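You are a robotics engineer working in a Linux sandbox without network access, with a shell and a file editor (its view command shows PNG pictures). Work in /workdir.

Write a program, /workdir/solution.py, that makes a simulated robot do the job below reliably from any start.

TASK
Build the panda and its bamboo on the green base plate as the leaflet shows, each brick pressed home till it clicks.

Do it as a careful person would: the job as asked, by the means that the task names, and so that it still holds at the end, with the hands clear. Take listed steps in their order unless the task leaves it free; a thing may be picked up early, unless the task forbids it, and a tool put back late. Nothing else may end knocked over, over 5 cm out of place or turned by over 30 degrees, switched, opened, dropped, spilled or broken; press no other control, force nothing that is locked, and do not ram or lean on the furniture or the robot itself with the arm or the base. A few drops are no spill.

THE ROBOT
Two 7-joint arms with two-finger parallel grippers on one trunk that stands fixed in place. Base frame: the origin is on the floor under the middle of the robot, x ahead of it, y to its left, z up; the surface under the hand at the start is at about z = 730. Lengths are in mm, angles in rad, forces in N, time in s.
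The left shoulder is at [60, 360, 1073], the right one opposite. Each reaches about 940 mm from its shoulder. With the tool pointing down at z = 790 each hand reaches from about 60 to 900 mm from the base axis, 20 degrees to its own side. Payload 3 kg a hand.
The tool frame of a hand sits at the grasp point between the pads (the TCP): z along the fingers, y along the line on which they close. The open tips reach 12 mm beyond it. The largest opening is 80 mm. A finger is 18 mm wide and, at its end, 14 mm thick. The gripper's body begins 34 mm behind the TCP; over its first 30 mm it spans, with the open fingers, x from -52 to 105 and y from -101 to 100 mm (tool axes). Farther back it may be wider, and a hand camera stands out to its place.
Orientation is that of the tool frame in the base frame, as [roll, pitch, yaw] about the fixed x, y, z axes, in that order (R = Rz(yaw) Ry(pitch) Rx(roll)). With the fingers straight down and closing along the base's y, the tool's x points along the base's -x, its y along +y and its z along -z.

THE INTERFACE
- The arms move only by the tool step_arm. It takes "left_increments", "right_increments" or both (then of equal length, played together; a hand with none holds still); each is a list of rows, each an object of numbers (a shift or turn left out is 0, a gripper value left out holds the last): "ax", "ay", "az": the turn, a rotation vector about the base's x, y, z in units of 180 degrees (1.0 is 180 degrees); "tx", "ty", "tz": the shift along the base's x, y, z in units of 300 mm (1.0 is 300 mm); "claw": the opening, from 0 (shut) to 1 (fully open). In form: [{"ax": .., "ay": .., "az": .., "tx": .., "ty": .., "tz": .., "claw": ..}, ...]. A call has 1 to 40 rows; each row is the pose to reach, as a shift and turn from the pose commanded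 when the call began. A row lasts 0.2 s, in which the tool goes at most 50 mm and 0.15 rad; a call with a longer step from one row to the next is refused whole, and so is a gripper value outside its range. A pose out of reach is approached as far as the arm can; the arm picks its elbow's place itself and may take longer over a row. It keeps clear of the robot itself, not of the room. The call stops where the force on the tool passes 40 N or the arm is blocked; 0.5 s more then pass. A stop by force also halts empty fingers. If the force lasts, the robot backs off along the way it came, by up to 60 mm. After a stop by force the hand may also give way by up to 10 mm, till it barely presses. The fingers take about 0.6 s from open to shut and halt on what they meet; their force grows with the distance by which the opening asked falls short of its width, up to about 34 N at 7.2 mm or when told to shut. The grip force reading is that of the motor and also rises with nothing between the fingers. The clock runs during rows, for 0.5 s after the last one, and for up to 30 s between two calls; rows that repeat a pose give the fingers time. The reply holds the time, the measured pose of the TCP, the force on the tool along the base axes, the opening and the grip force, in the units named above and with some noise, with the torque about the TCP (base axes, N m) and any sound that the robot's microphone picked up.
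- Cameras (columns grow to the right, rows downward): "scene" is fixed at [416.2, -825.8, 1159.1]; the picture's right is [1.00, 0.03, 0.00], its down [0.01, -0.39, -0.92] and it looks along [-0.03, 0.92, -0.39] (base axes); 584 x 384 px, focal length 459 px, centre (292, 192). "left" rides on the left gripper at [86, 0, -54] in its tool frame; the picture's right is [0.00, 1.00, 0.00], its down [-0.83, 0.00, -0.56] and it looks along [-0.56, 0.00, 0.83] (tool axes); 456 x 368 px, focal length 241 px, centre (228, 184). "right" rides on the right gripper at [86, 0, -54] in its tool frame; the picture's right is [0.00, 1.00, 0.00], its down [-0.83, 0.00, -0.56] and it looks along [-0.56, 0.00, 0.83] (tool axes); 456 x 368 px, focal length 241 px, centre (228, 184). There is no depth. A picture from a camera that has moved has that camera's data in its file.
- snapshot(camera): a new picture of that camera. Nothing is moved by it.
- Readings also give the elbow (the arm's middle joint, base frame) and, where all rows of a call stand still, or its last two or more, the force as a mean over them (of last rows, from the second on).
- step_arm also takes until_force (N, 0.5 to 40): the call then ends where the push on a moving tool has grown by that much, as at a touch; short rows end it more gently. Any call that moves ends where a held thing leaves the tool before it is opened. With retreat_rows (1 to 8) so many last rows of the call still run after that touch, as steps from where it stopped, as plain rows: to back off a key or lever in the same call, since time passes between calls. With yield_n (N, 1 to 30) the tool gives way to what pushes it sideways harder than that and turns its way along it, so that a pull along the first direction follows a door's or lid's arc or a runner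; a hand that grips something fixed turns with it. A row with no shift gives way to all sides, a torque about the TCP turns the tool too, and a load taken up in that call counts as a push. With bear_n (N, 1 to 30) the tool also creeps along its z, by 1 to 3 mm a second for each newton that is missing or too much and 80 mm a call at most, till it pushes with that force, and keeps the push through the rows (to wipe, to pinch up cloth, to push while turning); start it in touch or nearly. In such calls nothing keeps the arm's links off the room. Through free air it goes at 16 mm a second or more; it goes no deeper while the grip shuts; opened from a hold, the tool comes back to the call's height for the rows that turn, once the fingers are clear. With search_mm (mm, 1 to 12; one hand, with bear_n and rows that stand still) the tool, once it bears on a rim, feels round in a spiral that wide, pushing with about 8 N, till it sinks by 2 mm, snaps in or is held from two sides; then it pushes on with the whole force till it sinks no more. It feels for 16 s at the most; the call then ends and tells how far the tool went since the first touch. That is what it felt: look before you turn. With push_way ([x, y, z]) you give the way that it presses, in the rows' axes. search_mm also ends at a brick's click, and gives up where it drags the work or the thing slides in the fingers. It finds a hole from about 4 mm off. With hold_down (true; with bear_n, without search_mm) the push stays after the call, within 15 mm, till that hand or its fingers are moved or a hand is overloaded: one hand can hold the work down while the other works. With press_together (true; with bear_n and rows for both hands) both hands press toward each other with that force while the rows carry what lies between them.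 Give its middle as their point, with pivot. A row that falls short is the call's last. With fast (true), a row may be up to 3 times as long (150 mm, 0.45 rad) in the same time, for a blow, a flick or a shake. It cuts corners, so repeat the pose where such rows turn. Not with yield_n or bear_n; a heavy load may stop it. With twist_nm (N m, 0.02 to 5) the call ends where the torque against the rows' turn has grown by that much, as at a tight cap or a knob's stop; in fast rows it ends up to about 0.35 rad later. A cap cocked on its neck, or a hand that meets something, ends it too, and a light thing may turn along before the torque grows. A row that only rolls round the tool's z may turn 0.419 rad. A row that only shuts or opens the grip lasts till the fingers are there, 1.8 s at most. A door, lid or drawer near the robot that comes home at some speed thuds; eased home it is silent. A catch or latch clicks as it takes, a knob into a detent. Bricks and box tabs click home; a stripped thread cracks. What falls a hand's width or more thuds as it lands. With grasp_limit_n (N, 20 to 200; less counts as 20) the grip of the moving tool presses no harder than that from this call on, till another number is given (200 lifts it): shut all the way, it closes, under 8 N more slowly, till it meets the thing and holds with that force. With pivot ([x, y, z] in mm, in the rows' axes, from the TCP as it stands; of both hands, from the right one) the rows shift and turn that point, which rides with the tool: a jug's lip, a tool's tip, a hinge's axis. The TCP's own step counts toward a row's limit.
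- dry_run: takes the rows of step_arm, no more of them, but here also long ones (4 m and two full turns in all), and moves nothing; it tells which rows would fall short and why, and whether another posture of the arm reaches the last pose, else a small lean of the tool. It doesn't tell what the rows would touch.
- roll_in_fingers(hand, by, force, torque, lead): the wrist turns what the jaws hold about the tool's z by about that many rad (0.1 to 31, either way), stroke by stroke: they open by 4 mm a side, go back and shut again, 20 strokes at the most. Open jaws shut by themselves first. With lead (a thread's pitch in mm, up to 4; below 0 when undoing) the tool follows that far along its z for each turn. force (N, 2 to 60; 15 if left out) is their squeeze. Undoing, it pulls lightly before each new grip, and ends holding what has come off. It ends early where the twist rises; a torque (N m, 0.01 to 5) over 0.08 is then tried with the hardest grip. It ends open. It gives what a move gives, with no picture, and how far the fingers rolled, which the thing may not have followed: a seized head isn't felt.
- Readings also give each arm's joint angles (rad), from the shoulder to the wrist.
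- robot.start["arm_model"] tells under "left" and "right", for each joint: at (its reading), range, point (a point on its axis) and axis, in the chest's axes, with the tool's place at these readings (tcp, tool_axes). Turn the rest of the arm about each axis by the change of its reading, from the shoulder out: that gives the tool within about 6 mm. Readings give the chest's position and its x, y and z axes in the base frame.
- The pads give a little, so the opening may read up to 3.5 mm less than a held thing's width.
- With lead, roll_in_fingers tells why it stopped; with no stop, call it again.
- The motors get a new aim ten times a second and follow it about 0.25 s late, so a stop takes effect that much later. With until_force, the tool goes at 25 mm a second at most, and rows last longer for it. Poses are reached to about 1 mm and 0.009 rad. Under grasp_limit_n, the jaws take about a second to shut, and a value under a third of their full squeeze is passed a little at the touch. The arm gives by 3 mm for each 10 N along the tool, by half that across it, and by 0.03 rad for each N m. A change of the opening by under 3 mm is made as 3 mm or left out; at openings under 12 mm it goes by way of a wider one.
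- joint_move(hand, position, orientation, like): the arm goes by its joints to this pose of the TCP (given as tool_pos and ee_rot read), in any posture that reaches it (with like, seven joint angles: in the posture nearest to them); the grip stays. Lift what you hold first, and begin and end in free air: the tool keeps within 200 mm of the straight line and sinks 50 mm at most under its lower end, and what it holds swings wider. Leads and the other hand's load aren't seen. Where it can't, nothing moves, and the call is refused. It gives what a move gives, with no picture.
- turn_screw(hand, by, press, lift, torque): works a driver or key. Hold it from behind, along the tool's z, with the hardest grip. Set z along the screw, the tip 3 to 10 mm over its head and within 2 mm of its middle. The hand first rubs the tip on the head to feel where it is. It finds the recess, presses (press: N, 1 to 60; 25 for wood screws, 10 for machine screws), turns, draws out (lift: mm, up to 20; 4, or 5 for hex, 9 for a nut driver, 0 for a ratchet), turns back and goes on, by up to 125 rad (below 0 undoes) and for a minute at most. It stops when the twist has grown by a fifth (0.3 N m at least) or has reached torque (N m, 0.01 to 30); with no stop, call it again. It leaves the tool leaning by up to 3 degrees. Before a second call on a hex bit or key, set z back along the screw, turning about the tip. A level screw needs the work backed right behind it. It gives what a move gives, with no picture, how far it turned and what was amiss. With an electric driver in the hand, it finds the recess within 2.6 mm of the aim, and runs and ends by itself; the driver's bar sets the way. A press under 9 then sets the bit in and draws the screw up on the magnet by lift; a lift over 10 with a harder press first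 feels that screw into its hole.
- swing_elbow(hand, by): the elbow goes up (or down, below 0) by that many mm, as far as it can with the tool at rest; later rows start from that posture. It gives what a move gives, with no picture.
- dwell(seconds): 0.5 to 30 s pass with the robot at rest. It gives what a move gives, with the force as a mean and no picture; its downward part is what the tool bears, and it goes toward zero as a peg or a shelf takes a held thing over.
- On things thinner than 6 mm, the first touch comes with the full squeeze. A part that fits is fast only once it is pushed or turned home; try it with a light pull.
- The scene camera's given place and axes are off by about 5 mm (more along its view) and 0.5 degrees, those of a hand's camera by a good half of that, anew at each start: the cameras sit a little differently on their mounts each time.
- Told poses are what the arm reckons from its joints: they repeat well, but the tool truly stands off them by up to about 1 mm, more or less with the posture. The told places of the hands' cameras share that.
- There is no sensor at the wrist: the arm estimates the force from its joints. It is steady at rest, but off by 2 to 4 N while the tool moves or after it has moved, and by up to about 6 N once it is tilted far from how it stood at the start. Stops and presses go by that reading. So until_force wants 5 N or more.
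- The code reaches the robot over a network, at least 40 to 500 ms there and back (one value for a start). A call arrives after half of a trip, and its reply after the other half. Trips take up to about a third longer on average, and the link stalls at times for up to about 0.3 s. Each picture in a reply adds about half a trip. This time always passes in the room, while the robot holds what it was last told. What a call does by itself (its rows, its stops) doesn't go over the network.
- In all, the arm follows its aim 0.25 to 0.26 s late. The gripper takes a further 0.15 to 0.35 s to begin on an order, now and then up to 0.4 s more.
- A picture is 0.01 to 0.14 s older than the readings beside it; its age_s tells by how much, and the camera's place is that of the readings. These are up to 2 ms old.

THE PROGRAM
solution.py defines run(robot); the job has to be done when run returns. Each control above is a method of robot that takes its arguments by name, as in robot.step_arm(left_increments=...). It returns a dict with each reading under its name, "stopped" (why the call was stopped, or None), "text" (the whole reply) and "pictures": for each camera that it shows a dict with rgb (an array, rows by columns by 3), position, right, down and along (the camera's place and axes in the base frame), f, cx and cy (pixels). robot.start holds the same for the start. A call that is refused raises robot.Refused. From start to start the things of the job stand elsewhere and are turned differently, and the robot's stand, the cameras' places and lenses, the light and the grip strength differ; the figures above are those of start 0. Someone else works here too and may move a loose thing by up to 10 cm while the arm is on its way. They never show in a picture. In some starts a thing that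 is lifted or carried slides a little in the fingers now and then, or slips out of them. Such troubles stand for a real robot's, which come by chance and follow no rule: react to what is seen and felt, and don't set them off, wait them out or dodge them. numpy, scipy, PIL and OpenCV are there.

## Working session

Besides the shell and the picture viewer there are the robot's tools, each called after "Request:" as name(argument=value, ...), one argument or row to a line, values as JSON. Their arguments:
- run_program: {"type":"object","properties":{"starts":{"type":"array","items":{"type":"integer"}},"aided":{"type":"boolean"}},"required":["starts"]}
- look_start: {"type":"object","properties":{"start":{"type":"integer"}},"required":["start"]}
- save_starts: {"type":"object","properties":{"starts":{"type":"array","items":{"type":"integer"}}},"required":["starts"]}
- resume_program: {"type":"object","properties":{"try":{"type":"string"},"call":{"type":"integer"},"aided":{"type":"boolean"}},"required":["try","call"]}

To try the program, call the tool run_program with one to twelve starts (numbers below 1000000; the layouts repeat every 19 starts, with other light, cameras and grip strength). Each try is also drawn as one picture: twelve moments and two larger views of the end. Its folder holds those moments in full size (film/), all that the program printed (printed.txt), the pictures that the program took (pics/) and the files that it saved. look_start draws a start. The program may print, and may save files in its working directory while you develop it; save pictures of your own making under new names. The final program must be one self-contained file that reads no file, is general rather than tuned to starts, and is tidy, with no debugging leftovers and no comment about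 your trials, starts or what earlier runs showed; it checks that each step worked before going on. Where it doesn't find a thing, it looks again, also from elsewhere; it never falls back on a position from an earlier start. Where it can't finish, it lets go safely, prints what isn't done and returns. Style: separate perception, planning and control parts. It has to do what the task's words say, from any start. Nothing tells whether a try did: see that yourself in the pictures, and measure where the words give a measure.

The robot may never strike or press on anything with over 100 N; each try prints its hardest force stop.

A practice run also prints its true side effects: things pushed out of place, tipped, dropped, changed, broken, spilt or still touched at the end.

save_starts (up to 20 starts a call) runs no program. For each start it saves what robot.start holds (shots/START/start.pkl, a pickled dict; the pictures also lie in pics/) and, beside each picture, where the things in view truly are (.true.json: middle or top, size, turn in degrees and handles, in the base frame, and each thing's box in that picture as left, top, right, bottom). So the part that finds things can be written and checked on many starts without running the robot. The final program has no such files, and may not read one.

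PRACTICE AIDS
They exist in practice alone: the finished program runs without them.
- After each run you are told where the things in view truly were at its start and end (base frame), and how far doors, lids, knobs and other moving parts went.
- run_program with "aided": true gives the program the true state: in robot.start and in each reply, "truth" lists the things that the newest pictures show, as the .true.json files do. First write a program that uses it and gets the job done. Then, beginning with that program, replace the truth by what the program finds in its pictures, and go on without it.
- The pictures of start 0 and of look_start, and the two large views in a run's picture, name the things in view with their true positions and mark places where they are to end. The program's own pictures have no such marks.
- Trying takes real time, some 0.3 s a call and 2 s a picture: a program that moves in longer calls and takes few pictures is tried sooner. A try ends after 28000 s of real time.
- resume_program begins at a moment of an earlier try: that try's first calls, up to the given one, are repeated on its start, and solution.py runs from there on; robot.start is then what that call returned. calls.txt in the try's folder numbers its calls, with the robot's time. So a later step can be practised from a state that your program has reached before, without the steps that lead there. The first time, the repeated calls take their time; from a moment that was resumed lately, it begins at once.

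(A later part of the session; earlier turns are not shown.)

```bash
cd /workdir && cat src/o_builder.py
```

```text
# ======================================================================================
# Control: handling the bricks
# ======================================================================================

LOOK_HEIGHT = 45.0          # of the hand over its grip, for the close look
PAD_GIVE = 1.5              # by which the opening may read under the width of a brick that is held square
RELEASE_RISE = 25.0         # takes the fingers clear of a brick that they have let go
NEIGHBOUR_GAP = 2.5         # kept to the bricks beside a seat on the way down
NEIGHBOUR_PUSH = 0.5        # then they serve as a guide
HOME_HEIGHT = 1.3           # heights of a brick over its seat: what counts as home,
ENGAGED_HEIGHT = 2.0        # and up to which it surely has the studs in it
STUD_FORCE = 2.3            # that it takes to push one stud in
GRIP_HOLDS = 27.0           # under a harder push a brick slides in the fingers
LIGHTEST_PRESS, HARDEST_PRESS = 18.0, 30.0
UPRIGHT_WITHIN = 1.2        # how far the panda's top may seem to stand off its place
ROCK_ANGLE = 0.018
SEARCH_OFFSETS = ((0, 0), (-1, 0), (1, 0), (0, 1), (0, -1), (-2, 0), (2, 0))    # along the hand's x and y


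class Builder(Scout):
    def __init__(self, robot):
        super().__init__(robot)
        self.mislaid = None                 # the kind of a brick that is out of the stock, and where it was last
        self.upset = False                  # by a setback that is yet to be made good
        self.leaning = False                # the panda, when it was last looked at
        self.lean_allowed = UPRIGHT_WITHIN + 0.3    # before a brick is set on it; grows, lest a false reading halt the job
        self.tried = []                     # picks that have been begun and haven't ended with a brick in the fingers
        self.counted = self.debt = 0        # seated bricks and clicks owed, when the list of sounds was begun

    # ---- Taking a brick and putting it down --------------------------------------------

    def first_in_reach(self, moves, most):
        moves = (move for move in moves if not any(is_near(move.pick, pick) for pick in self.tried[:-1]))
        for move in islice(unlike(moves, same_move), most):
            if self.can_reach(move.arm, *(goal for goal in (move.pick, move.place) if goal is not None)):
                return move
        return None

    def any_move_with(self, bricks):
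        """A move that takes one of these bricks, wherever to."""
        for daring, brick in product((False, True), bricks):
            for arms, most in ((self.arms, 6), (self.arms[:1], 30), (self.arms[1:], 30)):
                move = self.first_in_reach(loose_moves(self.scene, brick, arms, daring), most)
                if move:
                    return move
        return None

    def choose_move(self, seat):
        """The next move towards filling the seat: right or clear away a brick, take one straight to the seat, or shift one."""
        scene, arms = self.scene, self.arms
        scene.sort_out()
        for brick in scene.loose:
            move = brick.tumbled and (self.first_in_reach(rolling_moves(scene, brick, arms), 6) or self.any_move_with([brick]))
            if move:
                return move
        move = self.any_move_with(soon_shut_in(scene, arms))
        if move:
            return move
        bricks = sorted((brick for brick in scene.loose if brick.kind == seat.kind and not brick.spare and not brick.tumbled),
                        key=lambda brick: np.linalg.norm(brick.pose[:2, 3] - scene.plate[:2, 3]))
        for brick in bricks:
            move = self.first_in_reach(direct_moves(scene, seat, brick, arms), 6)
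            if move:
                return move
        move = bricks and self.any_move_with(in_the_way(scene, seat) + bricks)
        if move:
            return move
        shut_in = next((brick for brick in bricks + scene.loose if brick.kind == seat.kind and not brick.spare), None)
        move = shut_in and self.first_in_reach(build_shifts(scene, shut_in, arms), 4)
        scene.loose = [brick for brick in scene.loose if brick is not shut_in]
        self.mislaid, self.tried = (seat.kind, (shut_in.pose if shut_in else scene.plate)[:3, 3]), []
        return move

    def approach(self, move, seat):
        """Brings the hand over the brick for a close look. Gives the move as that corrects it, or None if it needs a new plan."""
        scene, arm, old = self.scene, move.arm, move.brick
        self.tried.append(move.pick)
        self.go(arm, raised(move.pick, LOOK_HEIGHT), move.opening)
        if old.tumbled:
            return move
        view = arm.look()
        sighting = identify_loose(view, colour_maps(view, arm.tint), scene.table, old)
        scene.loose.remove(old)
        if sighting is None:
            self.mislaid = old.kind, old.pose[:3, 3]
            return None
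        brick = LooseBrick([sighting])
        scene.loose.append(brick)
        if brick.kind != old.kind:
            return None
        if move.place is None:
            daring = not Room(scene, brick).admits(move.pick, move.width, move.opening)
            moves = loose_moves(scene, brick, [arm], daring)
        else:
            moves = direct_moves(scene, seat, brick, [arm])
        for new in islice(moves, 60):
            change = difference(new.pick, move.pick)
            if np.linalg.norm(change[:3]) < 14 and np.linalg.norm(change[3:]) < 0.3:
                return new
        return None

    def pick(self, move):
        arm, brick = move.arm, move.brick
        self.scene.loose.remove(brick)
        self.mislaid = brick.kind, brick.pose[:3, 3]
        touched = arm.feel_along([raised(move.pick, 26), move.pick], 5, 7, move.opening)
        if touched and arm.tool[2, 3] > move.pick[2, 3] + 2:
            raise Setback("a finger met something on its way down")
        arm.set_fingers(0)
        for _ in range(3):                  # a thin plate that is caught cocked sinks into the pads, and may cling to them
            if is_thin(brick.kind) and PAD_GIVE < move.width - arm.opening < 4.5:
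                arm.set_fingers(move.opening)
                arm.set_fingers(0)
        if not move.width - 4.5 - 3 * brick.tumbled < arm.opening < move.opening - 2 * PICK_GAP + 2:
            raise Setback("the fingers missed the brick")
        arm.kind, arm.held = brick.kind, inverse(arm.tool) @ brick.pose
        if arm.opening < move.width + 1:    # else it is caught askew, by its corners
            arm.held = squared_in_fingers(arm.kind, arm.held)
        self.tried = []

    def check_held(self, arm):
        """Looks at the brick in the fingers. Gives the view."""
        if arm.opening < PITCH - 4:
            arm.kind = arm.held = None
            raise Setback("the brick slipped out of the fingers")
        view = arm.look()
        arm.held = inverse(arm.tool) @ locate_held(view, arm.kind, arm.held).pose
        if is_thin(arm.kind):
            arm.held = squared_in_fingers(arm.kind, arm.held)
        return view

    def put_down(self, arm, up):
        """Lays the held brick on a free part of the mat, with this direction of it up."""
        scene, kind = self.scene, arm.kind
        over_spot, exact = laying(kind, arm.held, round(arm.opening), up)
        tools = islice(unlike(put_downs(scene, arm, over_spot, self.arms), same_posture), 30)
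        tool = next((tool for tool in tools if self.can_reach(arm, tool)), None)
        if tool is None:
            raise Setback("there is no room to put the brick down")
        self.go(arm, raised(tool, 20))
        arm.feel_along([raised(tool, -5 if exact else -1)], 3, 5)
        laid = arm.tool @ arm.held
        self.mislaid = kind, laid[:3, 3]
        self.release(arm)
        if exact and up[2] > 0.9:
            scene.loose.append(LooseBrick([Sighting(kind, flat_pose(*laid[:2, 3], scene.level, yaw_of(laid)), SURE)]))
            scene.loose[-1].shifted = True
            self.mislaid = None

    def shift_build(self, move):
        arm = move.arm
        self.go(arm, raised(move.pick, LOOK_HEIGHT), move.opening)
        if not arm.feel_along([move.pick], 5, 7):
            arm.set_fingers(0)
            arm.feel_along([raised(move.pick, 4), raised(move.place, 4), raised(move.place, -3)], 4, 7)
            self.scene.set_plate(arm.tool @ inverse(move.pick) @ self.scene.plate)
            arm.set_fingers(move.opening)
        arm.rise(LOOK_HEIGHT)

    def release(self, arm):
        arm.kind = arm.held = None
        arm.set_fingers(min(arm.opening + 2 * RELEASE_GAP + 1, FULL_OPENING))
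        arm.rise(RELEASE_RISE)

    # ---- Seating a brick ---------------------------------------------------------------

    def clicks_owed(self):
        """How many seated bricks haven't clicked, or have come loose again with a pop. Below 0 once the held one clicks."""
        return self.debt + len(self.scene.seats) - self.counted + self.sounds.count("pop") - self.sounds.count("click")

    def clicked_last(self):
        return self.sounds[-1:] == ["click"]

    def settle(self):
        """Begins a new list of sounds. Joints that popped one by one may have shut with a single click."""
        self.debt = int(np.clip(self.clicks_owed(), 0, self.debt + (not self.clicked_last())))
        self.counted = len(self.scene.seats)
        self.sounds.clear()

    def sight_seat(self, arm, seat, hover):
        """Brings the held brick to this offset from its seat and looks at both. Gives the seat's pose; None if out of reach."""
        scene = self.scene
        for _ in range(4):
            ways = seat_ways(scene, seat, arm)
            tools = [pose(hover) @ scene.plate @ local @ inverse(arm.held) for local in ways]
            index = next((i for i, tool in enumerate(tools) if is_near(tool, arm.tool)
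                          or self.can_reach(arm, pose(-hover) @ tool)), None)
            if index is None:
                return None
            if not is_near(tools[index], arm.tool):
                self.go(arm, tools[index])
            view = self.check_held(arm)
            fit = locate_build(view, scene.seats, scene.plate, arm.hidden_with_load(view))
            if fit is None:
                self.find_build(arm)
                continue
            scene.set_plate(fit.pose)
            if seat in PANDA_BODY:
                lean = panda_lean(view, scene.seats, fit.pose, arm.hidden_with_load(view))
                self.leaning = np.linalg.norm(lean) > self.lean_allowed
            if any(local is ways[index] for local in seat_ways(scene, seat, arm)):
                return fit.pose @ ways[index]
        return None

    def lower_onto(self, arm, home, away):
        """Brings the held brick down to just over the studs, and steers out the arm's own error.

        Tells whether the way down was free.
        """
        aside, tool = (pose(away * gap) @ home @ inverse(arm.held) for gap in (NEIGHBOUR_GAP, -NEIGHBOUR_PUSH))
        if arm.feel_along([raised(aside, arm.tool[2, 3] - tool[2, 3] - 4), raised(aside, 12), raised(tool, 9)], 5, 7):
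            return False
        for height in (8, 7, 6):
            steps = arm.trim_steps(raised(tool, height))
            if not np.delete(steps, 2).any():
                break
            arm.play([nudged(arm.aim, steps)])
        return True

    def press_held(self, arm, seat, home):
        """Presses the held brick straight towards its home pose, and ends resting lightly on it.

        If a large brick doesn't sink, rocking eases it onto the studs.
        """
        needed, give = STUD_FORCE * studs_under(seat), arm.give(home) + slant_of(self.scene, seat, home)
        touch, force = raised(arm.aim, 2 - arm.height_over(home)), np.clip(needed + 10, 16, GRIP_HOLDS)
        arm.feel_along([touch, pose((force + 10) * give) @ touch], 1.6, force)
        for corner in ((1, 1), (-1, -1), (1, -1), (-1, 1)):
            height = arm.height_over(home)
            if self.clicks_owed() < 0 or height < HOME_HEIGHT or needed < GRIP_HOLDS / 2:
                break
            rocked = home @ pose(rotation=turn(ROCK_ANGLE * np.array([*corner, 0]))) @ inverse(home)
            arm.feel_along([pose((force - 3) * give) @ raised(rocked @ touch, height - 2)], 2.5, 35)
        if arm.load(give) > 4:
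            arm.play([pose((2 - arm.load(give)) * give) @ arm.aim] * 2)

    def takes_build_along(self, arm):
        """Lifts the held brick a little and looks if the build comes with it. If so, sets it back."""
        scene, before = self.scene, arm.tool
        arm.play([raised(arm.aim, 8 + before[2, 3] - arm.aim[2, 3])] * 2)
        view = arm.look()
        carried = arm.tool @ inverse(before) @ scene.plate
        if not hangs(view, scene.seats, scene.plate, carried, (arm.tool @ arm.held)[:3, 3], arm.hidden_with_load(view)):
            return False
        arm.feel_along([raised(arm.aim, -11)], 2, 8)
        return True

    def is_engaged(self, arm, home):
        """Whether the pressed brick has the studs in it."""
        if self.clicks_owed() < 0:
            return True
        self.check_held(arm)
        return -3 < arm.height_over(home) < ENGAGED_HEIGHT or self.takes_build_along(arm)

    def pressing_spots(self, arm, seat):
        """Poses in which this hand's fingertips can press on a seated brick; none if it is covered or out of reach."""
        return next((tools for tools in islice(pressing_ways(self.scene, seat, arm), 4)
                     if same_posture(tools[0], arm.tool) or self.can_reach(arm, *tools)), ())

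    def press_with_fingertips(self, arm, seat, extra):
        """Presses on a seated brick spot by spot, till it is down and no click is owed. Gives its height over the seat."""
        force, height = min(max(STUD_FORCE * studs_under(seat) + 8, LIGHTEST_PRESS) + extra, HARDEST_PRESS), None
        for tool in self.pressing_spots(arm, seat):
            self.go(arm, raised(tool, 10), 0)
            height = arm.knead(tool, arm.give(tool) + slant_of(self.scene, seat, tool), force)
            if self.clicks_owed() <= 0 and height < HOME_HEIGHT:
                break
        return height

    def leave_seated(self, arm):
        """Lets go of a brick on the build. Should it cling to the fingers, they meet it as they shut, and set it back."""
        for _ in range(3):
            self.release(arm)
            arm.set_fingers(0)
            if arm.opening < PITCH / 2:
                return
            arm.feel_along([raised(arm.aim, -RELEASE_RISE - 2)], 3, 5)
        raise Setback("the brick clings to the fingers")

    def press_home(self, arm, seat, home):
        """Lets go of a brick that is on its studs. Unless it has clicked and is down, the fingertips press it home."""
        scene, height = self.scene, arm.height_over(home)
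        scene.seats += (seat,)
        self.mislaid = None
        self.leave_seated(arm)
        for extra in (0, 6):
            if height > HOME_HEIGHT or (self.clicks_owed() > 0 and not (extra and self.clicked_last())):
                felt = self.press_with_fingertips(arm, seat, extra)
                height = height if felt is None else felt
        if height > ENGAGED_HEIGHT + 1.4 or (self.clicks_owed() > 0 and not -3 < height < ENGAGED_HEIGHT + 0.6):
            scene.seats, self.mislaid = scene.seats[:-1], (seat.kind, home[:3, 3])
            raise Setback("the brick didn't go onto its studs")

    def press_upright(self, lean):
        """Presses on the raised side of the leaning panda, and takes its top back towards its place."""
        scene, shift = self.scene, -lean * min(1, 5 / np.linalg.norm(lean))
        body = [seat for seat in scene.seats if seat in PANDA_BODY]
        body.sort(key=lambda seat: (scene.plate @ seat_pose(seat))[:3, 3] @ unit(lean) - 8 * seat.layer)
        for seat, arm in product(body, sorted(self.arms, key=lambda arm: arm.parked)):
            for tool in self.pressing_spots(arm, seat)[:1]:
                self.go(arm, pose(lean) @ raised(tool, 12), 0)
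                arm.knead(pose(lean) @ tool, arm.give(tool) + unit(shift) / 30, LIGHTEST_PRESS + 2, shift)
                return

    def straighten(self):
        """Looks whether the panda leans, and presses it upright for as long as that helps."""
        before = np.inf
        for _ in range(6):
            lean = self.sight_lean()
            self.leaning = np.linalg.norm(lean) > UPRIGHT_WITHIN
            if not self.leaning or np.linalg.norm(lean) > before - 0.3:
                return
            self.press_upright(lean)
            before = np.linalg.norm(lean)

    def mend(self, extra):
        """Sets the panda upright, then presses on the bricks that lie open, the latest first, till no click is owed."""
        if PANDA_BODY[1] in self.scene.seats:
            self.straighten()
        for seat in reversed(self.scene.seats):
            for arm in sorted(self.arms, key=lambda arm: arm.parked):
                if self.clicks_owed() <= 0 or self.press_with_fingertips(arm, seat, extra) is not None:
                    break
        self.settle()

    def seat_held(self, arm, seat):
        """Tells whether the held brick went onto its seat. If not, it is still held."""
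        away, rise = neighbour_side(self.scene, seat)
        hover = away * NEIGHBOUR_GAP + (0, 0, max(22, rise + 8))
        self.settle()
        for offset in SEARCH_OFFSETS:
            home = self.sight_seat(arm, seat, hover)
            if home is None or self.leaning:
                break
            if self.lower_onto(arm, pose(flat_pose(0, 0, 0, yaw_of(arm.tool))[:3, :2] @ (offset - arm.bias)) @ home, away):
                self.press_held(arm, seat, home)
                if self.is_engaged(arm, home):
                    arm.bias = np.clip(arm.bias - np.multiply(offset, 0.45), -0.9, 0.9)
                    self.press_home(arm, seat, home)
                    return True
            arm.rise(hover[2] - arm.height_over(home) + arm.tool[2, 3] - arm.aim[2, 3])
        return False

    # ---- The job -----------------------------------------------------------------------

    def advance(self, seat):
        """One move towards filling the seat."""
        if self.leaning:
            self.straighten()
            self.leaning, self.lean_allowed = False, self.lean_allowed + 0.5
        if self.mislaid:
            (kind, near), self.mislaid = self.mislaid, None
            self.hunt(kind, near)
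        move = self.choose_move(seat)
        if move and not move.brick:
            self.shift_build(move)
            return
        move = move and self.approach(move, seat)
        if not move:
            return
        arm, brick, home = move.arm, move.brick, self.scene.plate @ seat_pose(seat)
        is_in_place = (brick.kind == seat.kind and tilt_of(brick.pose) < 0.2
                       and np.linalg.norm((brick.pose - home)[:3, 3] / (PITCH + 6, PITCH + 6, 6)) < 1)
        self.pick(move)
        if is_in_place and self.is_engaged(arm, home):
            self.press_home(arm, seat, home)
        elif is_perched(self.scene, brick) and not is_in_place and self.takes_build_along(arm):
            self.release(arm)
            raise Setback("the build came along with the brick")
        elif move.place is None or not self.seat_held(arm, seat):
            self.put_down(arm, move.up)

    def recover(self):
        """After a setback, gets the working hand empty and into free air."""
        for arm in self.arms:
            if arm.kind:
                arm.rise(30)
                if arm.was_stopped:
                    self.find_build(arm)
                self.put_down(arm, upper_face(arm.tool @ arm.held))
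            elif not arm.parked:
                if self.mislaid:
                    self.mislaid = self.mislaid[0], arm.tool[:3, 3]
                self.release(arm)
                if arm.was_stopped:
                    self.find_build(arm)
            arm.was_stopped = False
        self.upset = False

    def attempt(self, action, *arguments):
        """Does a part of the job. A setback in it is made good before the next."""
        try:
            if self.upset:
                self.recover()
            action(*arguments)
        except self.setbacks as setback:
            print(f"Setback: {setback}.")
            self.upset = True

    def fill(self, seat):
        for _ in range(25):
            self.attempt(self.advance, seat)
            if seat in self.scene.seats:
                return
        raise Setback(f"the {seat.kind.name} of step {seat.step} couldn't be fitted")

    def build(self):
        self.explore()
        for seat in LEAFLET:
            self.fill(seat)
            if self.clicks_owed() > 0 or seat is LEAFLET[-1]:
                self.attempt(self.mend, 0)
        for _ in range(2):
            if self.clicks_owed() > 0 or self.upset:
                self.attempt(self.mend, 6)

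    def withdraw(self):
        """Lays down what a hand still holds, and takes both hands away from the work."""
        for arm in sorted(self.arms, key=lambda arm: arm.parked):
            if arm.kind:
                with suppress(*self.setbacks):
                    self.recover()
            if arm.kind:
                with suppress(*self.setbacks):
                    arm.feel_along([raised(arm.aim, -min(190, arm.height_over(self.scene.plate) + 10))], 5, 5)
                    self.release(arm)
            with suppress(*self.setbacks):
                self.park(arm)


def run(robot):
    builder = Builder(robot)
    try:
        builder.build()
    except Exception as trouble:
        print(f"Giving up: {trouble}.")
    builder.withdraw()
    for seat in LEAFLET[len(builder.scene.seats):]:
        print(f"Not done: the {seat.kind.name} of step {seat.step}.")
    if builder.clicks_owed() > 0:
        print(f"Not done: the click of {builder.clicks_owed()} of the bricks that are in place.")
    if builder.leaning:
        print("Not done: the panda leans.")
```

```bash
cd /workdir && cat src/i_grips.py
```

```text
# ======================================================================================
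# Planning: grips
# ======================================================================================

PICK_GAP = 5.5              # between each open finger and the brick to be picked
RELEASE_GAP = 4.0
HANDY_PLACE = np.array([470.0, 0.0])
BUILD_SHIFT = 42.0          # frees a brick that lies against the build
CHANGE_OF_ARM = 0.3         # costs are in units of about 8 s

# tool: the hand's pose in the brick's frame; width: of the brick between the fingers.
Grip = namedtuple("Grip", "tool width cost")
# A brick is taken with the hand at pick, its fingers open this far. It goes to its seat with the hand at place,
# or else is put down so that the direction up (in its own frame) points up. With no brick, the whole build is moved.
Move = namedtuple("Move", "arm brick pick width opening place up", defaults=[None, UP])


def tip_height(kind):
    """Of the fingertips over a held brick's underside: clear of the studs round a brick, low on a thin plate."""
    return 1.4 if kind.height < BRICK_HEIGHT else max(7.5, kind.height - 20)


def make_grip(kind, quarter, lean=0.0, offset=0.0, roll=0.0, skew=0.0):
    """A grip with the camera on one of the brick's four sides, or None where the brick is too wide that way."""
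    length, width = 2 * half_size(kind)[::-1 if quarter % 2 else 1]
    if width + 2 * PICK_GAP > FULL_OPENING or abs(offset) > length / 2 - 3.5:
        return None
    yaw = quarter * np.pi / 2
    rotation = hand_rotation(yaw + skew, lean, roll)
    pad_depth = (kind.height - tip_height(kind)) / 2
    height = tip_height(kind) + pad_depth * np.cos(lean) + FINGER_WIDTH / 2 * abs(np.sin(lean))
    pad = np.array([offset * np.cos(yaw), offset * np.sin(yaw), height])
    cost = 3 * abs(lean) + 6 * abs(roll) + 4 * abs(skew) + abs(offset) / 10 + width / 100
    return Grip(pose(pad - rotation[:, 2] * (TIP_REACH - pad_depth), rotation), width, cost)


def seat_grips(scene, seat):
    """The grips with which a brick can be pressed onto its seat. The camera should see much of the build."""
    room, target = Room(scene), scene.plate @ seat_pose(seat)
    leans = (0,) if is_thin(seat.kind) else (0, -12, -16, 15)
    grips = []
    for quarter, lean, offset in product(range(4), np.radians(leans), (0, 4.5, -4.5)):
        grip = make_grip(seat.kind, quarter, lean, offset)
        if grip and room.admits(target @ grip.tool, grip.width, grip.width + 2 * RELEASE_GAP):
            camera_side = (seat_pose(seat) @ grip.tool)[:2, 0]
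            grips.append(grip._replace(cost=grip.cost + max(0, camera_side @ seat_pose(seat)[:2, 3]) / 200))
    return grips


def turned_alike(kind):
    """The turns after which a brick of this kind looks the same."""
    return [flat_pose(0, 0, 0, yaw) for yaw in np.arange(0, 2 * np.pi - 0.1, symmetry(kind))]


@lru_cache(maxsize=None)
def seat_poses(seat):
    return [seat_pose(seat) @ alike for alike in turned_alike(seat.kind)]


def seat_ways(scene, seat, arm):
    """The seat's poses on the plate in which this hand could seat the brick as it holds it, the best first."""
    room, width, options = Room(scene), round(arm.opening + 0.8), []
    for local in seat_poses(seat):
        tool = scene.plate @ local @ inverse(arm.held)
        if strain(arm, tool) < np.inf and room.admits(raised(tool, 2), width, width + 2 * RELEASE_GAP):
            camera_side = (inverse(scene.plate) @ tool)[:2, 0]
            options.append((strain(arm, tool) + travel_cost(arm, arm.tool, tool) + max(0, camera_side @ local[:2, 3]) / 200, local))
    return [local for _, local in sorted(options, key=lambda option: option[0])]


def pressing_ways(scene, seat, arm):
    """Lists of poses in which the shut fingers rest on a seated brick, one spot after the other; the best list first.

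    Leaning fingers touch with one edge, so they take each row of studs in turn.
    """
    room, options = Room(scene), []
    top = raised(scene.plate @ seat_pose(seat), seat.kind.height + STUD_HEIGHT)
    end = (seat.kind.length - 2) * PITCH / 4       # a push farther out would lever the other end up
    for yaw, lean in product(np.arange(4) * np.pi / 2, np.radians((0, -12, -21, 15))):
        rotation = hand_rotation(yaw, lean)
        edge = rotation @ (-np.sign(lean) * FINGER_WIDTH / 2, 0, TIP_REACH)
        tools = [top @ pose((along + row * np.cos(yaw), row * np.sin(yaw), 0) - edge, rotation)
                 for along in ((0, end, -end) if end > 0 else (0,)) for row in ((7, -7) if lean else (0,))]
        free = [tool for tool in tools if strain(arm, tool) < np.inf and room.admits(raised(tool, 2), 0, 0)]
        if free:
            cost = 2 * (1 - len(free) / len(tools)) + 2 * abs(lean) + strain(arm, free[0]) + travel_cost(arm, arm.tool, free[0])
            options.append((cost, free))
    return [tools for _, tools in sorted(options, key=lambda option: option[0])]


def slant_of(scene, seat, touch):
    """The sideways shift of aim for each N of a push on the panda's body, so that the push doesn't lever a joint open.

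    It makes the push point at the panda's foot and a little behind it; that way the base plate tips before a joint gives.
    """
    if seat not in PANDA_BODY[1:]:
        return np.zeros(3)
    return (apply(scene.plate @ seat_pose(PANDA_BODY[0]), (0, 12, 0)) - touch[:3, 3]) * (1, 1, 0) / 650


def best_front(scene, arms):
    """The plate has two long sides. Gives its pose with that one as the front which leaves the hands more at ease."""
    def cost(plate):
        trial, total = copy(scene), 0.0
        trial.plate, trial.loose = plate, []
        for index, seat in enumerate(LEAFLET):
            trial.seats = LEAFLET[:index]
            grips = seat_grips(trial, seat)
            costs = [min([8.0] + [grip.cost + strain(arm, plate @ seat_pose(seat) @ grip.tool) for grip in grips]) for arm in arms]
            total += 5 * min(costs) + min(max(costs), 2)
        return total
    return min((scene.plate @ alike for alike in turned_alike(BASE_PLATE)), key=cost)


def same_posture(first, second):
    step = difference(first, second)
    return np.linalg.norm(step[:3]) < 60 and np.linalg.norm(step[3:]) < 0.19


def unlike(options, alike):
    """The options that aren't like any before them."""
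    earlier = []
    for option in options:
        if not any(alike(option, other) for other in earlier):
            earlier.append(option)
            yield option


def same_move(first, second):
    return (first.arm is second.arm and same_posture(first.pick, second.pick)
            and (first.place is None or same_posture(first.place, second.place)))


def travel_cost(arm, first, last):
    return efforts(np.array([unwound(arm, first), unwound(arm, last)]))[0] / 40


def direct_moves(scene, seat, brick, arms):
    """Ways to take a brick so that the same hand can seat it, the best first."""
    if is_aslant(brick.pose):
        return
    options = []
    target = scene.plate @ seat_pose(seat)
    for grip, arm, alike in product(seat_grips(scene, seat), arms, turned_alike(seat.kind)):
        pick, place = brick.pose @ alike @ grip.tool, target @ grip.tool
        cost = grip.cost + strain(arm, pick) + strain(arm, place)
        if cost < np.inf:
            cost += travel_cost(arm, arm.tool, pick) + travel_cost(arm, pick, place) + CHANGE_OF_ARM * arm.parked
            options.append((cost, Move(arm, brick, pick, grip.width, grip.width + 2 * PICK_GAP, place)))
    room = Room(scene, without=brick)
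    for _, move in sorted(options, key=lambda option: option[0]):
        if room.admits(move.pick, move.width, move.opening):
            yield move


def loose_moves(scene, brick, arms, daring=False):
    """Ways to take a brick at all, the best first: also leaning, off its middle or askew.

    Daring ones go where a thing beside the mat could be in the way; the less far, the better.
    """
    (box, standing), options = as_standing(brick), []
    thin = is_thin(box)
    upright = flat_pose(*standing[:3, 3], yaw_of(standing))
    tilt = difference(standing, upright)
    frames = [(1 - share, nudged(upright, share * tilt)) for share in ((1, 0.6, 0.2) if is_aslant(standing) else (1,))]
    leans = np.radians((0, 12, -12, 24) if thin else (0, 12, -12, -21, -28, 24, 34))
    offsets = (0, 12, -12, 24, -24) if box.length > 2 else (0, 6, -6) if box.width > 1 else (0, 4.5, -4.5)
    twists = np.radians([(0, 0), (10, 0), (-10, 0), (0, 20), (0, -20), (0, 32), (0, -32)])
    for quarter, lean, offset, (roll, skew) in product(range(4), leans, offsets, twists):
        grip = make_grip(box, quarter, lean, offset, roll, skew)
        if grip is None:
            continue
        opening = grip.width + 2 * PICK_GAP + round(FINGER_WIDTH * abs(np.sin(skew)) + 12 * abs(np.sin(roll)))
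        for (misfit, frame), arm in product(frames, arms):
            pick = frame @ grip.tool
            cost = grip.cost + 0.5 * misfit + strain(arm, pick) + 0.5 * abs(pick[:3, 1] @ brick.pose[:3, 2])
            if cost < np.inf and opening <= FULL_OPENING:
                cost += travel_cost(arm, arm.tool, pick) + CHANGE_OF_ARM * arm.parked
                options.append((cost, Move(arm, brick, pick, grip.width, opening, up=upper_face(brick.pose))))
    room, wary, queue = Room(scene, brick, daring), Room(scene, brick), []
    for order, (cost, move) in enumerate(sorted(options, key=lambda option: option[0])):
        while queue and queue[0][0] <= cost:
            yield heappop(queue)[2]
        lift = max(0, 0.9 - room.headroom(apply(move.pick, finger_points(move.width, move.opening)), 0.8))
        move = move._replace(pick=raised(move.pick, lift))
        tips = apply(inverse(standing) @ move.pick, [(0, side * move.width / 2, TIP_REACH) for side in (1, -1)])
        bite = box.height - tips[:, 2].max()
        if bite > (2.0 if thin else 5.0) and room.admits(move.pick, move.width, move.opening):
            risk = daring and sum(max(0, -wary.headroom(apply(move.pick, part), 0)) / 12
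                                  for part in (HAND_BODY, finger_points(move.width, move.opening)))
            heappush(queue, (cost + risk + max(0, (5 if thin else 10) - bite) * 0.5, order, move))
    while queue:
        yield heappop(queue)[2]


def comes_within(brick, frame, half):
    """Whether, seen from above, a part of the brick lies in the rectangle of this half size round the frame."""
    return (np.abs(apply(inverse(frame) @ brick.pose, brick_surface(brick.kind))[:, :2]) < half).all(1).any()


def is_perched(scene, brick):
    return brick.corners()[:, 2].min() > scene.level + PLATE_HEIGHT


def upper_face(placed):
    """The direction, in a brick's own frame, of that face which looks up the most."""
    axis = np.abs(placed[2, :3]).argmax()
    return np.eye(3)[axis] * np.sign(placed[2, axis])


def rolls_needed(kind, up):
    """How many quarter turns right a brick with this direction up. To roll it off a long side, the fingers span its length."""
    axis = np.abs(up).argmax()
    if axis == 2:
        return 0 if up[2] > 0 else 2
    return 2 if axis == 1 and make_grip(kind, 1) is None else 1


def rolling_moves(scene, brick, arms):
    """Ways to take a tumbled brick with the hand leaning far, so that it can be put down on a better face."""
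    box, standing = as_standing(brick)
    if is_aslant(standing) and tilt_of(standing) > 0.15:
        return
    options, now = [], rolls_needed(brick.kind, brick.pose[2, :3])
    for quarter, lean, arm in product(range(4), np.radians((52, 47, 41)), arms):
        way = turn((0, 0, quarter * np.pi / 2))[:, 0]
        up = standing[:3, :3] @ way @ brick.pose[:3, :3]
        length = abs(way[:2] @ half_size(box)) * 2
        grip = make_grip(box, quarter, lean, max(0, length / 2 - 11))
        if grip and rolls_needed(brick.kind, up) < now:
            pick = standing @ grip.tool
            cost = strain(arm, pick) - 3 * lean + length / 50 + travel_cost(arm, arm.tool, pick) + CHANGE_OF_ARM * arm.parked
            if is_thin(brick.kind):
                up = unit(up + 0.7 * UP)        # a plate doesn't stay on its edge: it has to fall the right way
            if cost < np.inf:
                options.append((cost, Move(arm, brick, pick, grip.width, grip.width + 2 * PICK_GAP, up=up)))
    room, body = Room(scene, without=brick), Room(scene)
    for _, move in sorted(options, key=lambda option: option[0]):
        lift = max(0, 0.9 - room.headroom(apply(move.pick, finger_points(move.width, move.opening)), 0.8))
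        move = move._replace(pick=raised(move.pick, lift))
        if lift < 3 and room.admits(move.pick, move.width, move.opening) and body.headroom(apply(move.pick, HAND_BODY), 0) > 0:
            yield move


def laying(kind, held, width, up):
    """The hand's pose, over a spot at the origin, for letting go of a held brick with this direction up.

    Where the hand can't lean that far, the brick is let go a little aslant or from above; then the second result is false.
    """
    swing, options = swing_between(POINTING_DOWN @ held[:3, :3] @ up, UP), []
    brick, fingers = apply(held, brick_surface(kind)), finger_points(width, width + 2 * RELEASE_GAP)
    for slant in np.arange(0, min(0.39, np.linalg.norm(swing)) + 1e-6, 0.03):
        rotation = turn(swing * (1 - slant / max(np.linalg.norm(swing), 1e-9))) @ POINTING_DOWN
        lowest = (brick @ rotation[2]).min()
        fall = max(0, lowest - (HAND_BODY @ rotation[2]).min() + 5, lowest - (fingers @ rotation[2]).min() - 1)
        middle = rotation @ middle_of(kind, held)
        options.append((slant + fall / 25, pose((-middle[0], -middle[1], fall - lowest), rotation)))
    cost, tool = min(options, key=lambda option: option[0])
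    return tool, cost < 0.1


def free_spots(scene, kind, near):
    """Places on the mat with room for a brick and the fingers round it: near this place, and handy for both arms."""
    table, room = scene.table, Room(scene)
    size = np.linalg.norm(full_size(kind)[:2]) / 2
    places = table.places[::6, ::6].reshape(-1, 2)
    places = places[(table.within_mat(places) > size + 20) & (np.linalg.norm(places - near[:2], axis=1) > 25)]
    costs = np.linalg.norm(places - HANDY_PLACE, axis=1) + 0.6 * np.linalg.norm(places - near[:2], axis=1)
    points = np.c_[places, np.full(len(places), scene.level)][costs.argsort()]
    gaps = sum(room.floor(points, size + spare) < scene.level + 1 for spare in (18, 32))
    return [*points[gaps == 2][:40], *points[gaps == 1][:20]]


def easy_move_later(scene, brick, arms):
    """A plain way to take the brick when its kind's last turn comes and the build has grown, or None."""
    later = copy(scene)
    later.seats = LEAFLET[:max(index for index, seat in enumerate(LEAFLET) if seat.kind == brick.kind)]
    move = next(loose_moves(later, brick, arms), None)
    is_plain = move and move.opening <= move.width + 2 * PICK_GAP and move.pick[2, 2] < -0.97 and strain(move.arm, move.pick) < 1
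    return move if is_plain else None


def soon_shut_in(scene, arms):
    """The loose bricks near the panda that its growing height would put out of easy reach."""
    panda, wanted = scene.plate @ seat_pose(max(LEAFLET, key=lambda seat: seat.kind.length)), LEAFLET[len(scene.seats)].kind
    return [brick for brick in scene.loose if not (brick.spare or brick.shifted or brick.kind == wanted)
            and np.linalg.norm((brick.pose - panda)[:2, 3]) < 170 and not easy_move_later(scene, brick, arms)]


def build_shifts(scene, brick, arms):
    """Ways to take the build by the panda's middle and set it down farther from a brick that lies beside it, the best first."""
    if not scene.seats or is_perched(scene, brick) or not comes_within(brick, scene.plate, half_size(BASE_PLATE) + BUILD_SHIFT):
        return
    core, width, room, trial = seat_block(LEAFLET[0]), 2 * PITCH, Room(scene), copy(scene)
    top = max(block.z + block.height for block in build_blocks(scene.seats)) + STUD_HEIGHT
    height = np.clip(room.cruising_level - scene.level + TIP_REACH, top + 7 - FINGER_LENGTH, top - 3)
    picks = [scene.plate @ pose((core.x, core.y, height), hand_rotation(yaw)) for yaw in (0, np.pi)]
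    picks = [pick for pick in picks if room.admits(pick, width + 3, width + 2 * PICK_GAP)]
    place = apply(inverse(scene.plate), middle_of(brick.kind, brick.pose))[:2]
    axis = (np.abs(place) - half_size(BASE_PLATE)).argmax()
    away = -np.sign(place[axis]) * scene.plate[:3, axis]
    for angle in (0, 0.5, -0.5, 1.0, -1.0):
        shift = pose(turn((0, 0, angle)) @ away * BUILD_SHIFT)
        trial.plate = shift @ scene.plate
        if (not any(comes_within(other, trial.plate, half_size(BASE_PLATE) + 6) for other in scene.loose)
                and scene.table.within_mat(apply(trial.plate, loose_model(BASE_PLATE).corners())).min() > -10):
            for arm, pick in sorted(product(arms, picks), key=lambda pair: strain(*pair)):
                if strain(arm, shift @ pick) < np.inf and room.headroom(apply(shift @ pick, HAND_BODY), 4) > 4:
                    yield Move(arm, None, pick, width, width + 2 * PICK_GAP, shift @ pick)


def put_downs(scene, arm, over_spot, arms):
    """Poses in which a hand can put its brick down: first those from which the next move with it will be easy."""
    room, seat, fallback = Room(scene), LEAFLET[len(scene.seats)], []
    width, here = round(arm.opening), yaw_of(arm.tool) - yaw_of(over_spot)
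    for spot in free_spots(scene, arm.kind, arm.tool[:3, 3]):
        options = []
        for change in (0, 0.5, -0.5, 1.0, -1.0, 1.6, -1.6, 2.3, -2.3):
            tool = flat_pose(*spot, here + change) @ over_spot
            if strain(arm, tool) < 1 and room.admits(raised(tool, 2), width, width + 2 * RELEASE_GAP):
                fallback.append(tool)
                laid = LooseBrick([Sighting(arm.kind, tool @ arm.held, 1.0)])
                if rolls_needed(arm.kind, laid.pose[2, :3]):
                    after = next(rolling_moves(scene, laid, arms), None)
                else:
                    laid.pose = flat_pose(*spot, yaw_of(laid.pose))
                    after = (next(direct_moves(scene, seat, laid, arms), None) if arm.kind == seat.kind
                             else easy_move_later(scene, laid, arms))
                if after:
                    options.append((strain(arm, tool) + strain(after.arm, after.pick) + abs(change) / 4, tool))
                    if options[-1][0] < 0.5:
                        break
        if options:
            yield min(options, key=lambda option: option[0])[1]
    yield from fallback


def in_the_way(scene, seat):
    """The loose bricks that lie so close beside the base plate that they may keep the fingers from a seat on it."""
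    span = half_size(seat.kind) + FINGER_THICKNESS + RELEASE_GAP + 8
    return [brick for brick in scene.loose if seat.layer == 0 and comes_within(brick, scene.plate @ seat_pose(seat), span)]


def neighbour_side(scene, seat):
    """The way from the bricks that stand flush with the seat, in the base frame, and how high they rise over it."""
    block, away, rise = seat_block(seat), np.zeros(3), 0.0
    for other in map(seat_block, scene.seats):
        apart = np.array([block.x - other.x, block.y - other.y])
        gaps = np.abs(apart) - np.array([block.columns + other.columns, block.rows + other.rows]) * PITCH / 2
        if other.z + other.height > block.z + 1 and gaps.max() < 1:
            away[:2] += np.sign(apart) * (gaps > -1)
            rise = max(rise, other.z + other.height + STUD_HEIGHT - block.z)
    return scene.plate[:3, :3] @ np.clip(away, -1, 1), rise


def studs_under(seat):
    """How many studs go into the brick on this seat."""
    block = seat_block(seat)
    studs = edge_model(build_blocks(LEAFLET[:LEAFLET.index(seat)])).studs - (block.x, block.y, block.z)
    return int((np.abs(studs) < (block.columns * PITCH / 2, block.rows * PITCH / 2, 1)).all(1).sum())


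def squared_in_fingers(kind, held):
    """A brick's pose in the tool frame once the pads have centred it and turned its sides to them."""
    across = held[:3, np.abs(held[1, :3]).argmax()]
    swing = swing_between(across, (0, np.sign(across[1]), 0))
    return pose(middle_of(kind, held) * (1, 0, 1), turn(swing) @ held[:3, :3]) @ pose((0, 0, -kind.height / 2))
```

```bash
cd /workdir && ./lg 040_start161 | tail -70 | cut -c1-220
```

```text
1100.9 stray fit white 1x2 [397.2 -0.2 758.7] ('0.39', array([387.5, 7.1, 770 ]), 'z', array([2.5, 2 , 9.5]))
1100.9 stray fit white 1x2 [467.3 14.1 758.7] ('0.29', array([456.6, 11 , 754.4]), 'z', array([-2.6, 1.8, 9.5]))
1100.9 stray fit white 1x2 [436.4 22.4 758.7] ('0.28', array([416.4, 6.9, 767.1]), 'z', array([-2.6, -1.9, 9.5]))
1100.9 stray fit white 1x2 [405.5 30.7 758.7] ('0.33', array([398.6, 41.2, 759.6]), 'z', array([1.6, -2.9, 9.4]))
1100.9 stray fit white 1x2 [387.7 -97.1 777.9] ('0.50', array([409.9, -95 , 779.7]), 'z', array([-4.9, 1.3, 8.6]))
1100.9 stray fit white 1x2 [408.5 -19.8 777.9] None
1100.9 stray fit white 1x2 [418.6 -105.4 784.3] ('0.50', array([417.2, -96.9, 779.5]), 'z', array([-3.4, 1.1, 9.3]))
1100.9 stray fit white 1x2 [435.3 -43.6 784.3] ('0.48', array([434.7, -41.4, 783.2]), 'z', array([2.3, -3.9, 8.9]))
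1100.9 stray fit white 1x2 [396 -66.2 854.7] ('0.44', array([388.7, -62 , 847.7]), 'z', array([-0.9, -2.6, 9.6]))
1100.9 stray fit white 1x2 [404.4 -35.3 854.7] ('0.47', array([386.3, -49.1, 849.4]), 'z', array([2.5, 2.8, 9.3]))
1100.9 stray fit white 1x2 [387.7 -97.1 854.7] ('0.64', array([379.8, -94.4, 848.6]), 'z', array([0.8, 1 , 9.9]))
1100.9 EXAMINE True True
1100.9 move right white 1x2 RELOCATE [380.6 -93.3 859.6] w 16.0 lean 8 up [0 0 1]
1135.8 feel 7 free
1148.3 #128 build 0.59 [-0.9 -0.2 -0.4 -1.9 0.6 0.4]
1148.3 strays white 1x2 [128, 129] near [380.3 -92.6 736.4] 230 [344.6 -104.6 847.2]
1164.5 strays white 1x2 [130, 131, 132] near [344.6 -104.6 847.2] 80 [341.5 -84.4 758.1] [410.4 -79.3 811.3]
1164.5 stray fit white 1x2 [341.5 -84.4 758.1] ('0.91', array([344.3, -85.3, 753.1]), 'z', array([5.4, -1.9, 8.2]))
1164.5 stray fit white 1x2 [410.4 -79.3 811.3] ('0.48', array([403.3, -96.7, 808.2]), 'z', array([2.6, -1.7, 9.5]))
1164.5 EXAMINE True False
1164.5 move right BUILDSHIFT [40.6 -10.9 0 ] direct [389.5 -56.6 816 ] w 32.0 lean 0 up [0 0 1]
1196.1 feel 7 free
1202.0 feel 7 touch
1211.4 #134 build 0.68 [-0.2 -0.3 -0.7 -0.1 -1 3 ]
1211.4 strays white 1x2 [133, 134] near [339.2 -83.5 736.4] 230 [353.9 -87.2 753.4] [399.1 -106.3 850.6]
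1229.1 strays white 1x2 [135, 136, 137] near [353.9 -87.2 753.4] 80 [354 -87.5 749.3] [397.3 -105.5 838 ]
1229.1 stray fit white 1x2 [354 -87.5 749.3] ('1.15', array([353.8, -87.1, 745.6]), 'z', array([0.1, -0 , 10 ]))
1229.1 stray fit white 1x2 [397.3 -105.5 838 ] ('0.55', array([418.2, -107.2, 842.2]), 'z', array([5.4, -3.8, 7.5]))
1229.1 EXAMINE True False
1229.1 move right white 1x2 RELOCATE [352.6 -86.8 757.2] w 16.0 lean 12 up [0 0 1]
1243.9 #138 identify white 1x2 -> [353.7 -86.7 736.4] [-0 0.4 0.4 -4.2 -5.8 11.7]
1247.4 feel 7 free
1248.8 laying [0 0 1] True lean 12 [0 0 10]
1255.7 feel 5 touch
1264.0 move left white 1x2 direct [350.1 1.3 755.9] w 32.0 lean 0 up [0 0 1]
1268.4 #139 identify white 1x2 -> [351.1 -3.6 736.4] [-0.1 -0.5 -0 -0.2 -0.1 -0.8]
1271.8 feel 7 free
1276.7 #140 held 0.55 [-0 0.4 -0.8 -1.5 0 1.5]
1276.7 #140 build 0.73 [0 0.4 0.2 0.5 1 -1.8]
1279.4 feel 7 free rel [-0.2 1 8.7] [0.2 -9.1 7.8]
1280.4 lower_onto [-0.7 0.1 -0.1] rel [-0.8 -0.4 7.7] [0.2 -9.1 -0.2]
1281.4 lower_onto [-0.3 0.5 0 ] rel [-0.9 -0.5 6.9] [-1.8 5 -0.2]
1282.4 lower_onto [0.4 0.6 1.3] rel [-1.1 -0.1 5.5] [0.2 -9.1 -0.2]
1284.8 feel 16.0 touch rel [-1.7 -0.7 4 ] [0.2 -3.1 -1.2]
1284.8 #141 held 0.59 [-0.1 0.1 0 -1.9 -0 1.2]
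1286.5 #142 build 0.73 [-0.1 -0.5 -0.2 0.7 1.6 -2.1]
1286.5 #142 HANGS False
1288.3 #143 held 0.60 [-0.1 0.1 -0 -2.4 0 1.8]
1288.3 #143 build 0.73 [0.1 -0.9 -0.1 0 1.3 -1.3]
1291.1 feel 7 free rel [-1.4 -0.3 8.6] [-1.8 1.2 -2.9]
1293.7 feel 16.0 touch rel [-1.4 -0.6 3.8] [-1.8 -0.8 -1.9]
1293.7 #144 held 0.67 [-0.1 -0 -0 -3.4 0 2.1]
1295.5 #145 build 0.73 [-0.2 -0.6 -0 1 1.6 1 ]
1295.5 #145 HANGS False
1297.3 #146 held 0.66 [-0 0 0 -2.6 0 1.8]
1297.3 #146 build 0.74 [0.1 -0.8 -0.1 -0.2 1.1 0.9]
1300.2 feel 7 free rel [-0.4 -0.1 9.2] [5.2 0.2 1.2]
1302.7 feel 16.0 touch rel [-0.1 -0.6 4.5] [5.2 0.2 1.2]
1302.7 #147 held 0.70 [-0 -0 -0 -3.1 0 1.6]
1304.4 #148 build 0.74 [-0.3 0.1 -0.1 0.6 2.8 -0.7]
1304.4 #148 HANGS False
1306.1 #149 held 0.69 [0 0.1 0 -2.6 0.1 1.5]
1306.1 #149 build 0.73 [-0.1 -0 0.1 -0 1.9 -0.3]
1308.9 feel 7 free rel [-0.7 1 8.8] [-5.9 -3.2 -2.5]
1310.0 lower_onto [1.3 -0.4 0 ] rel [-0.9 1.3 7.6] [7.1 -3.2 -3.6]
1311.0 lower_onto [1.3 0.4 0.8] rel [-0.8 1.4 7.5] [-5.9 -5.2 -3.5]
1312.0 lower_onto [0.7 0.6 -0.3] rel [-0.8 1 6.6] [7.1 -3.2 -3.6]
1314.8 text ['heard: click, pop']
1314.8 feel 16.0 touch rel [-1.3 1 -0.3] [7.1 -5.2 -2.6]
1314.8 #150 held 0.71 [-0 -0.1 0 -2.2 0 0.9]
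```

```bash
cd /workdir && cat lg; tail -60 runs/040_start161/printed.txt | cut -c1-200
```

```text
#!/bin/bash
# lg RUN_startN [from-seat] [to-seat] [width]: compact log
awk -v s="${2:--1}" -v e="${3:-99}" '/== seat/{if($4>=s)on=1; if($4>e)exit} s<0||on' /workdir/runs/$1/log.txt | grep -v "fingers\|HEARD click" | sed 's/  */ /g; s/\[ /[/g; s/\. / /g; s/\.\]/]/g; s/ brick//; s/ F \[[^]]*\] w [0-9.]*//; /feel/s/ left \[[^]]*\]//' | cut -c1-${4:-170}
Setback: INJECTED drop beside the panda L.
Setback: INJECTED drop beside the panda B.
Setback: the fingers missed the brick.
Setback: the fingers missed the brick.
Setback: the fingers missed the brick.
Setback: the fingers missed the brick.
seat takes too long
```

```bash
cd /workdir && grep -n "== seat" runs/040_start161/log.txt | tail -3; ./lg 040_start161 13 | grep -v "stray fit" | tail -50 | cut -c1-200; ls runs/040_start161 runs/040_start161/film
```

```text
302: 660.1 == seat 10 black 1x2 brick cpu 82 22:37:29 call 397
327: 738.6 == seat 11 white 1x2 brick cpu 95 22:39:23 call 436
340: 761.1 == seat 12 white 1x2 brick cpu 97 22:40:00 call 450
runs/040_start161:
calls.txt
film
film.png
log.txt
pics
printed.txt
solution.py
state0.pkl
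state1.pkl
state10.pkl
state11.pkl
state12.pkl
state2.pkl
state3.pkl
state4.pkl
state5.pkl
state6.pkl
state7.pkl
state8.pkl
state9.pkl
table.pkl
views.pkl

runs/040_start161/film:
00_0s.png
01_36s.png
02_82s.png
03_137s.png
04_195s.png
05_305s.png
06_424s.png
07_658s.png
08_774s.png
09_914s.png
10_1132s.png
11_1323s.png
```

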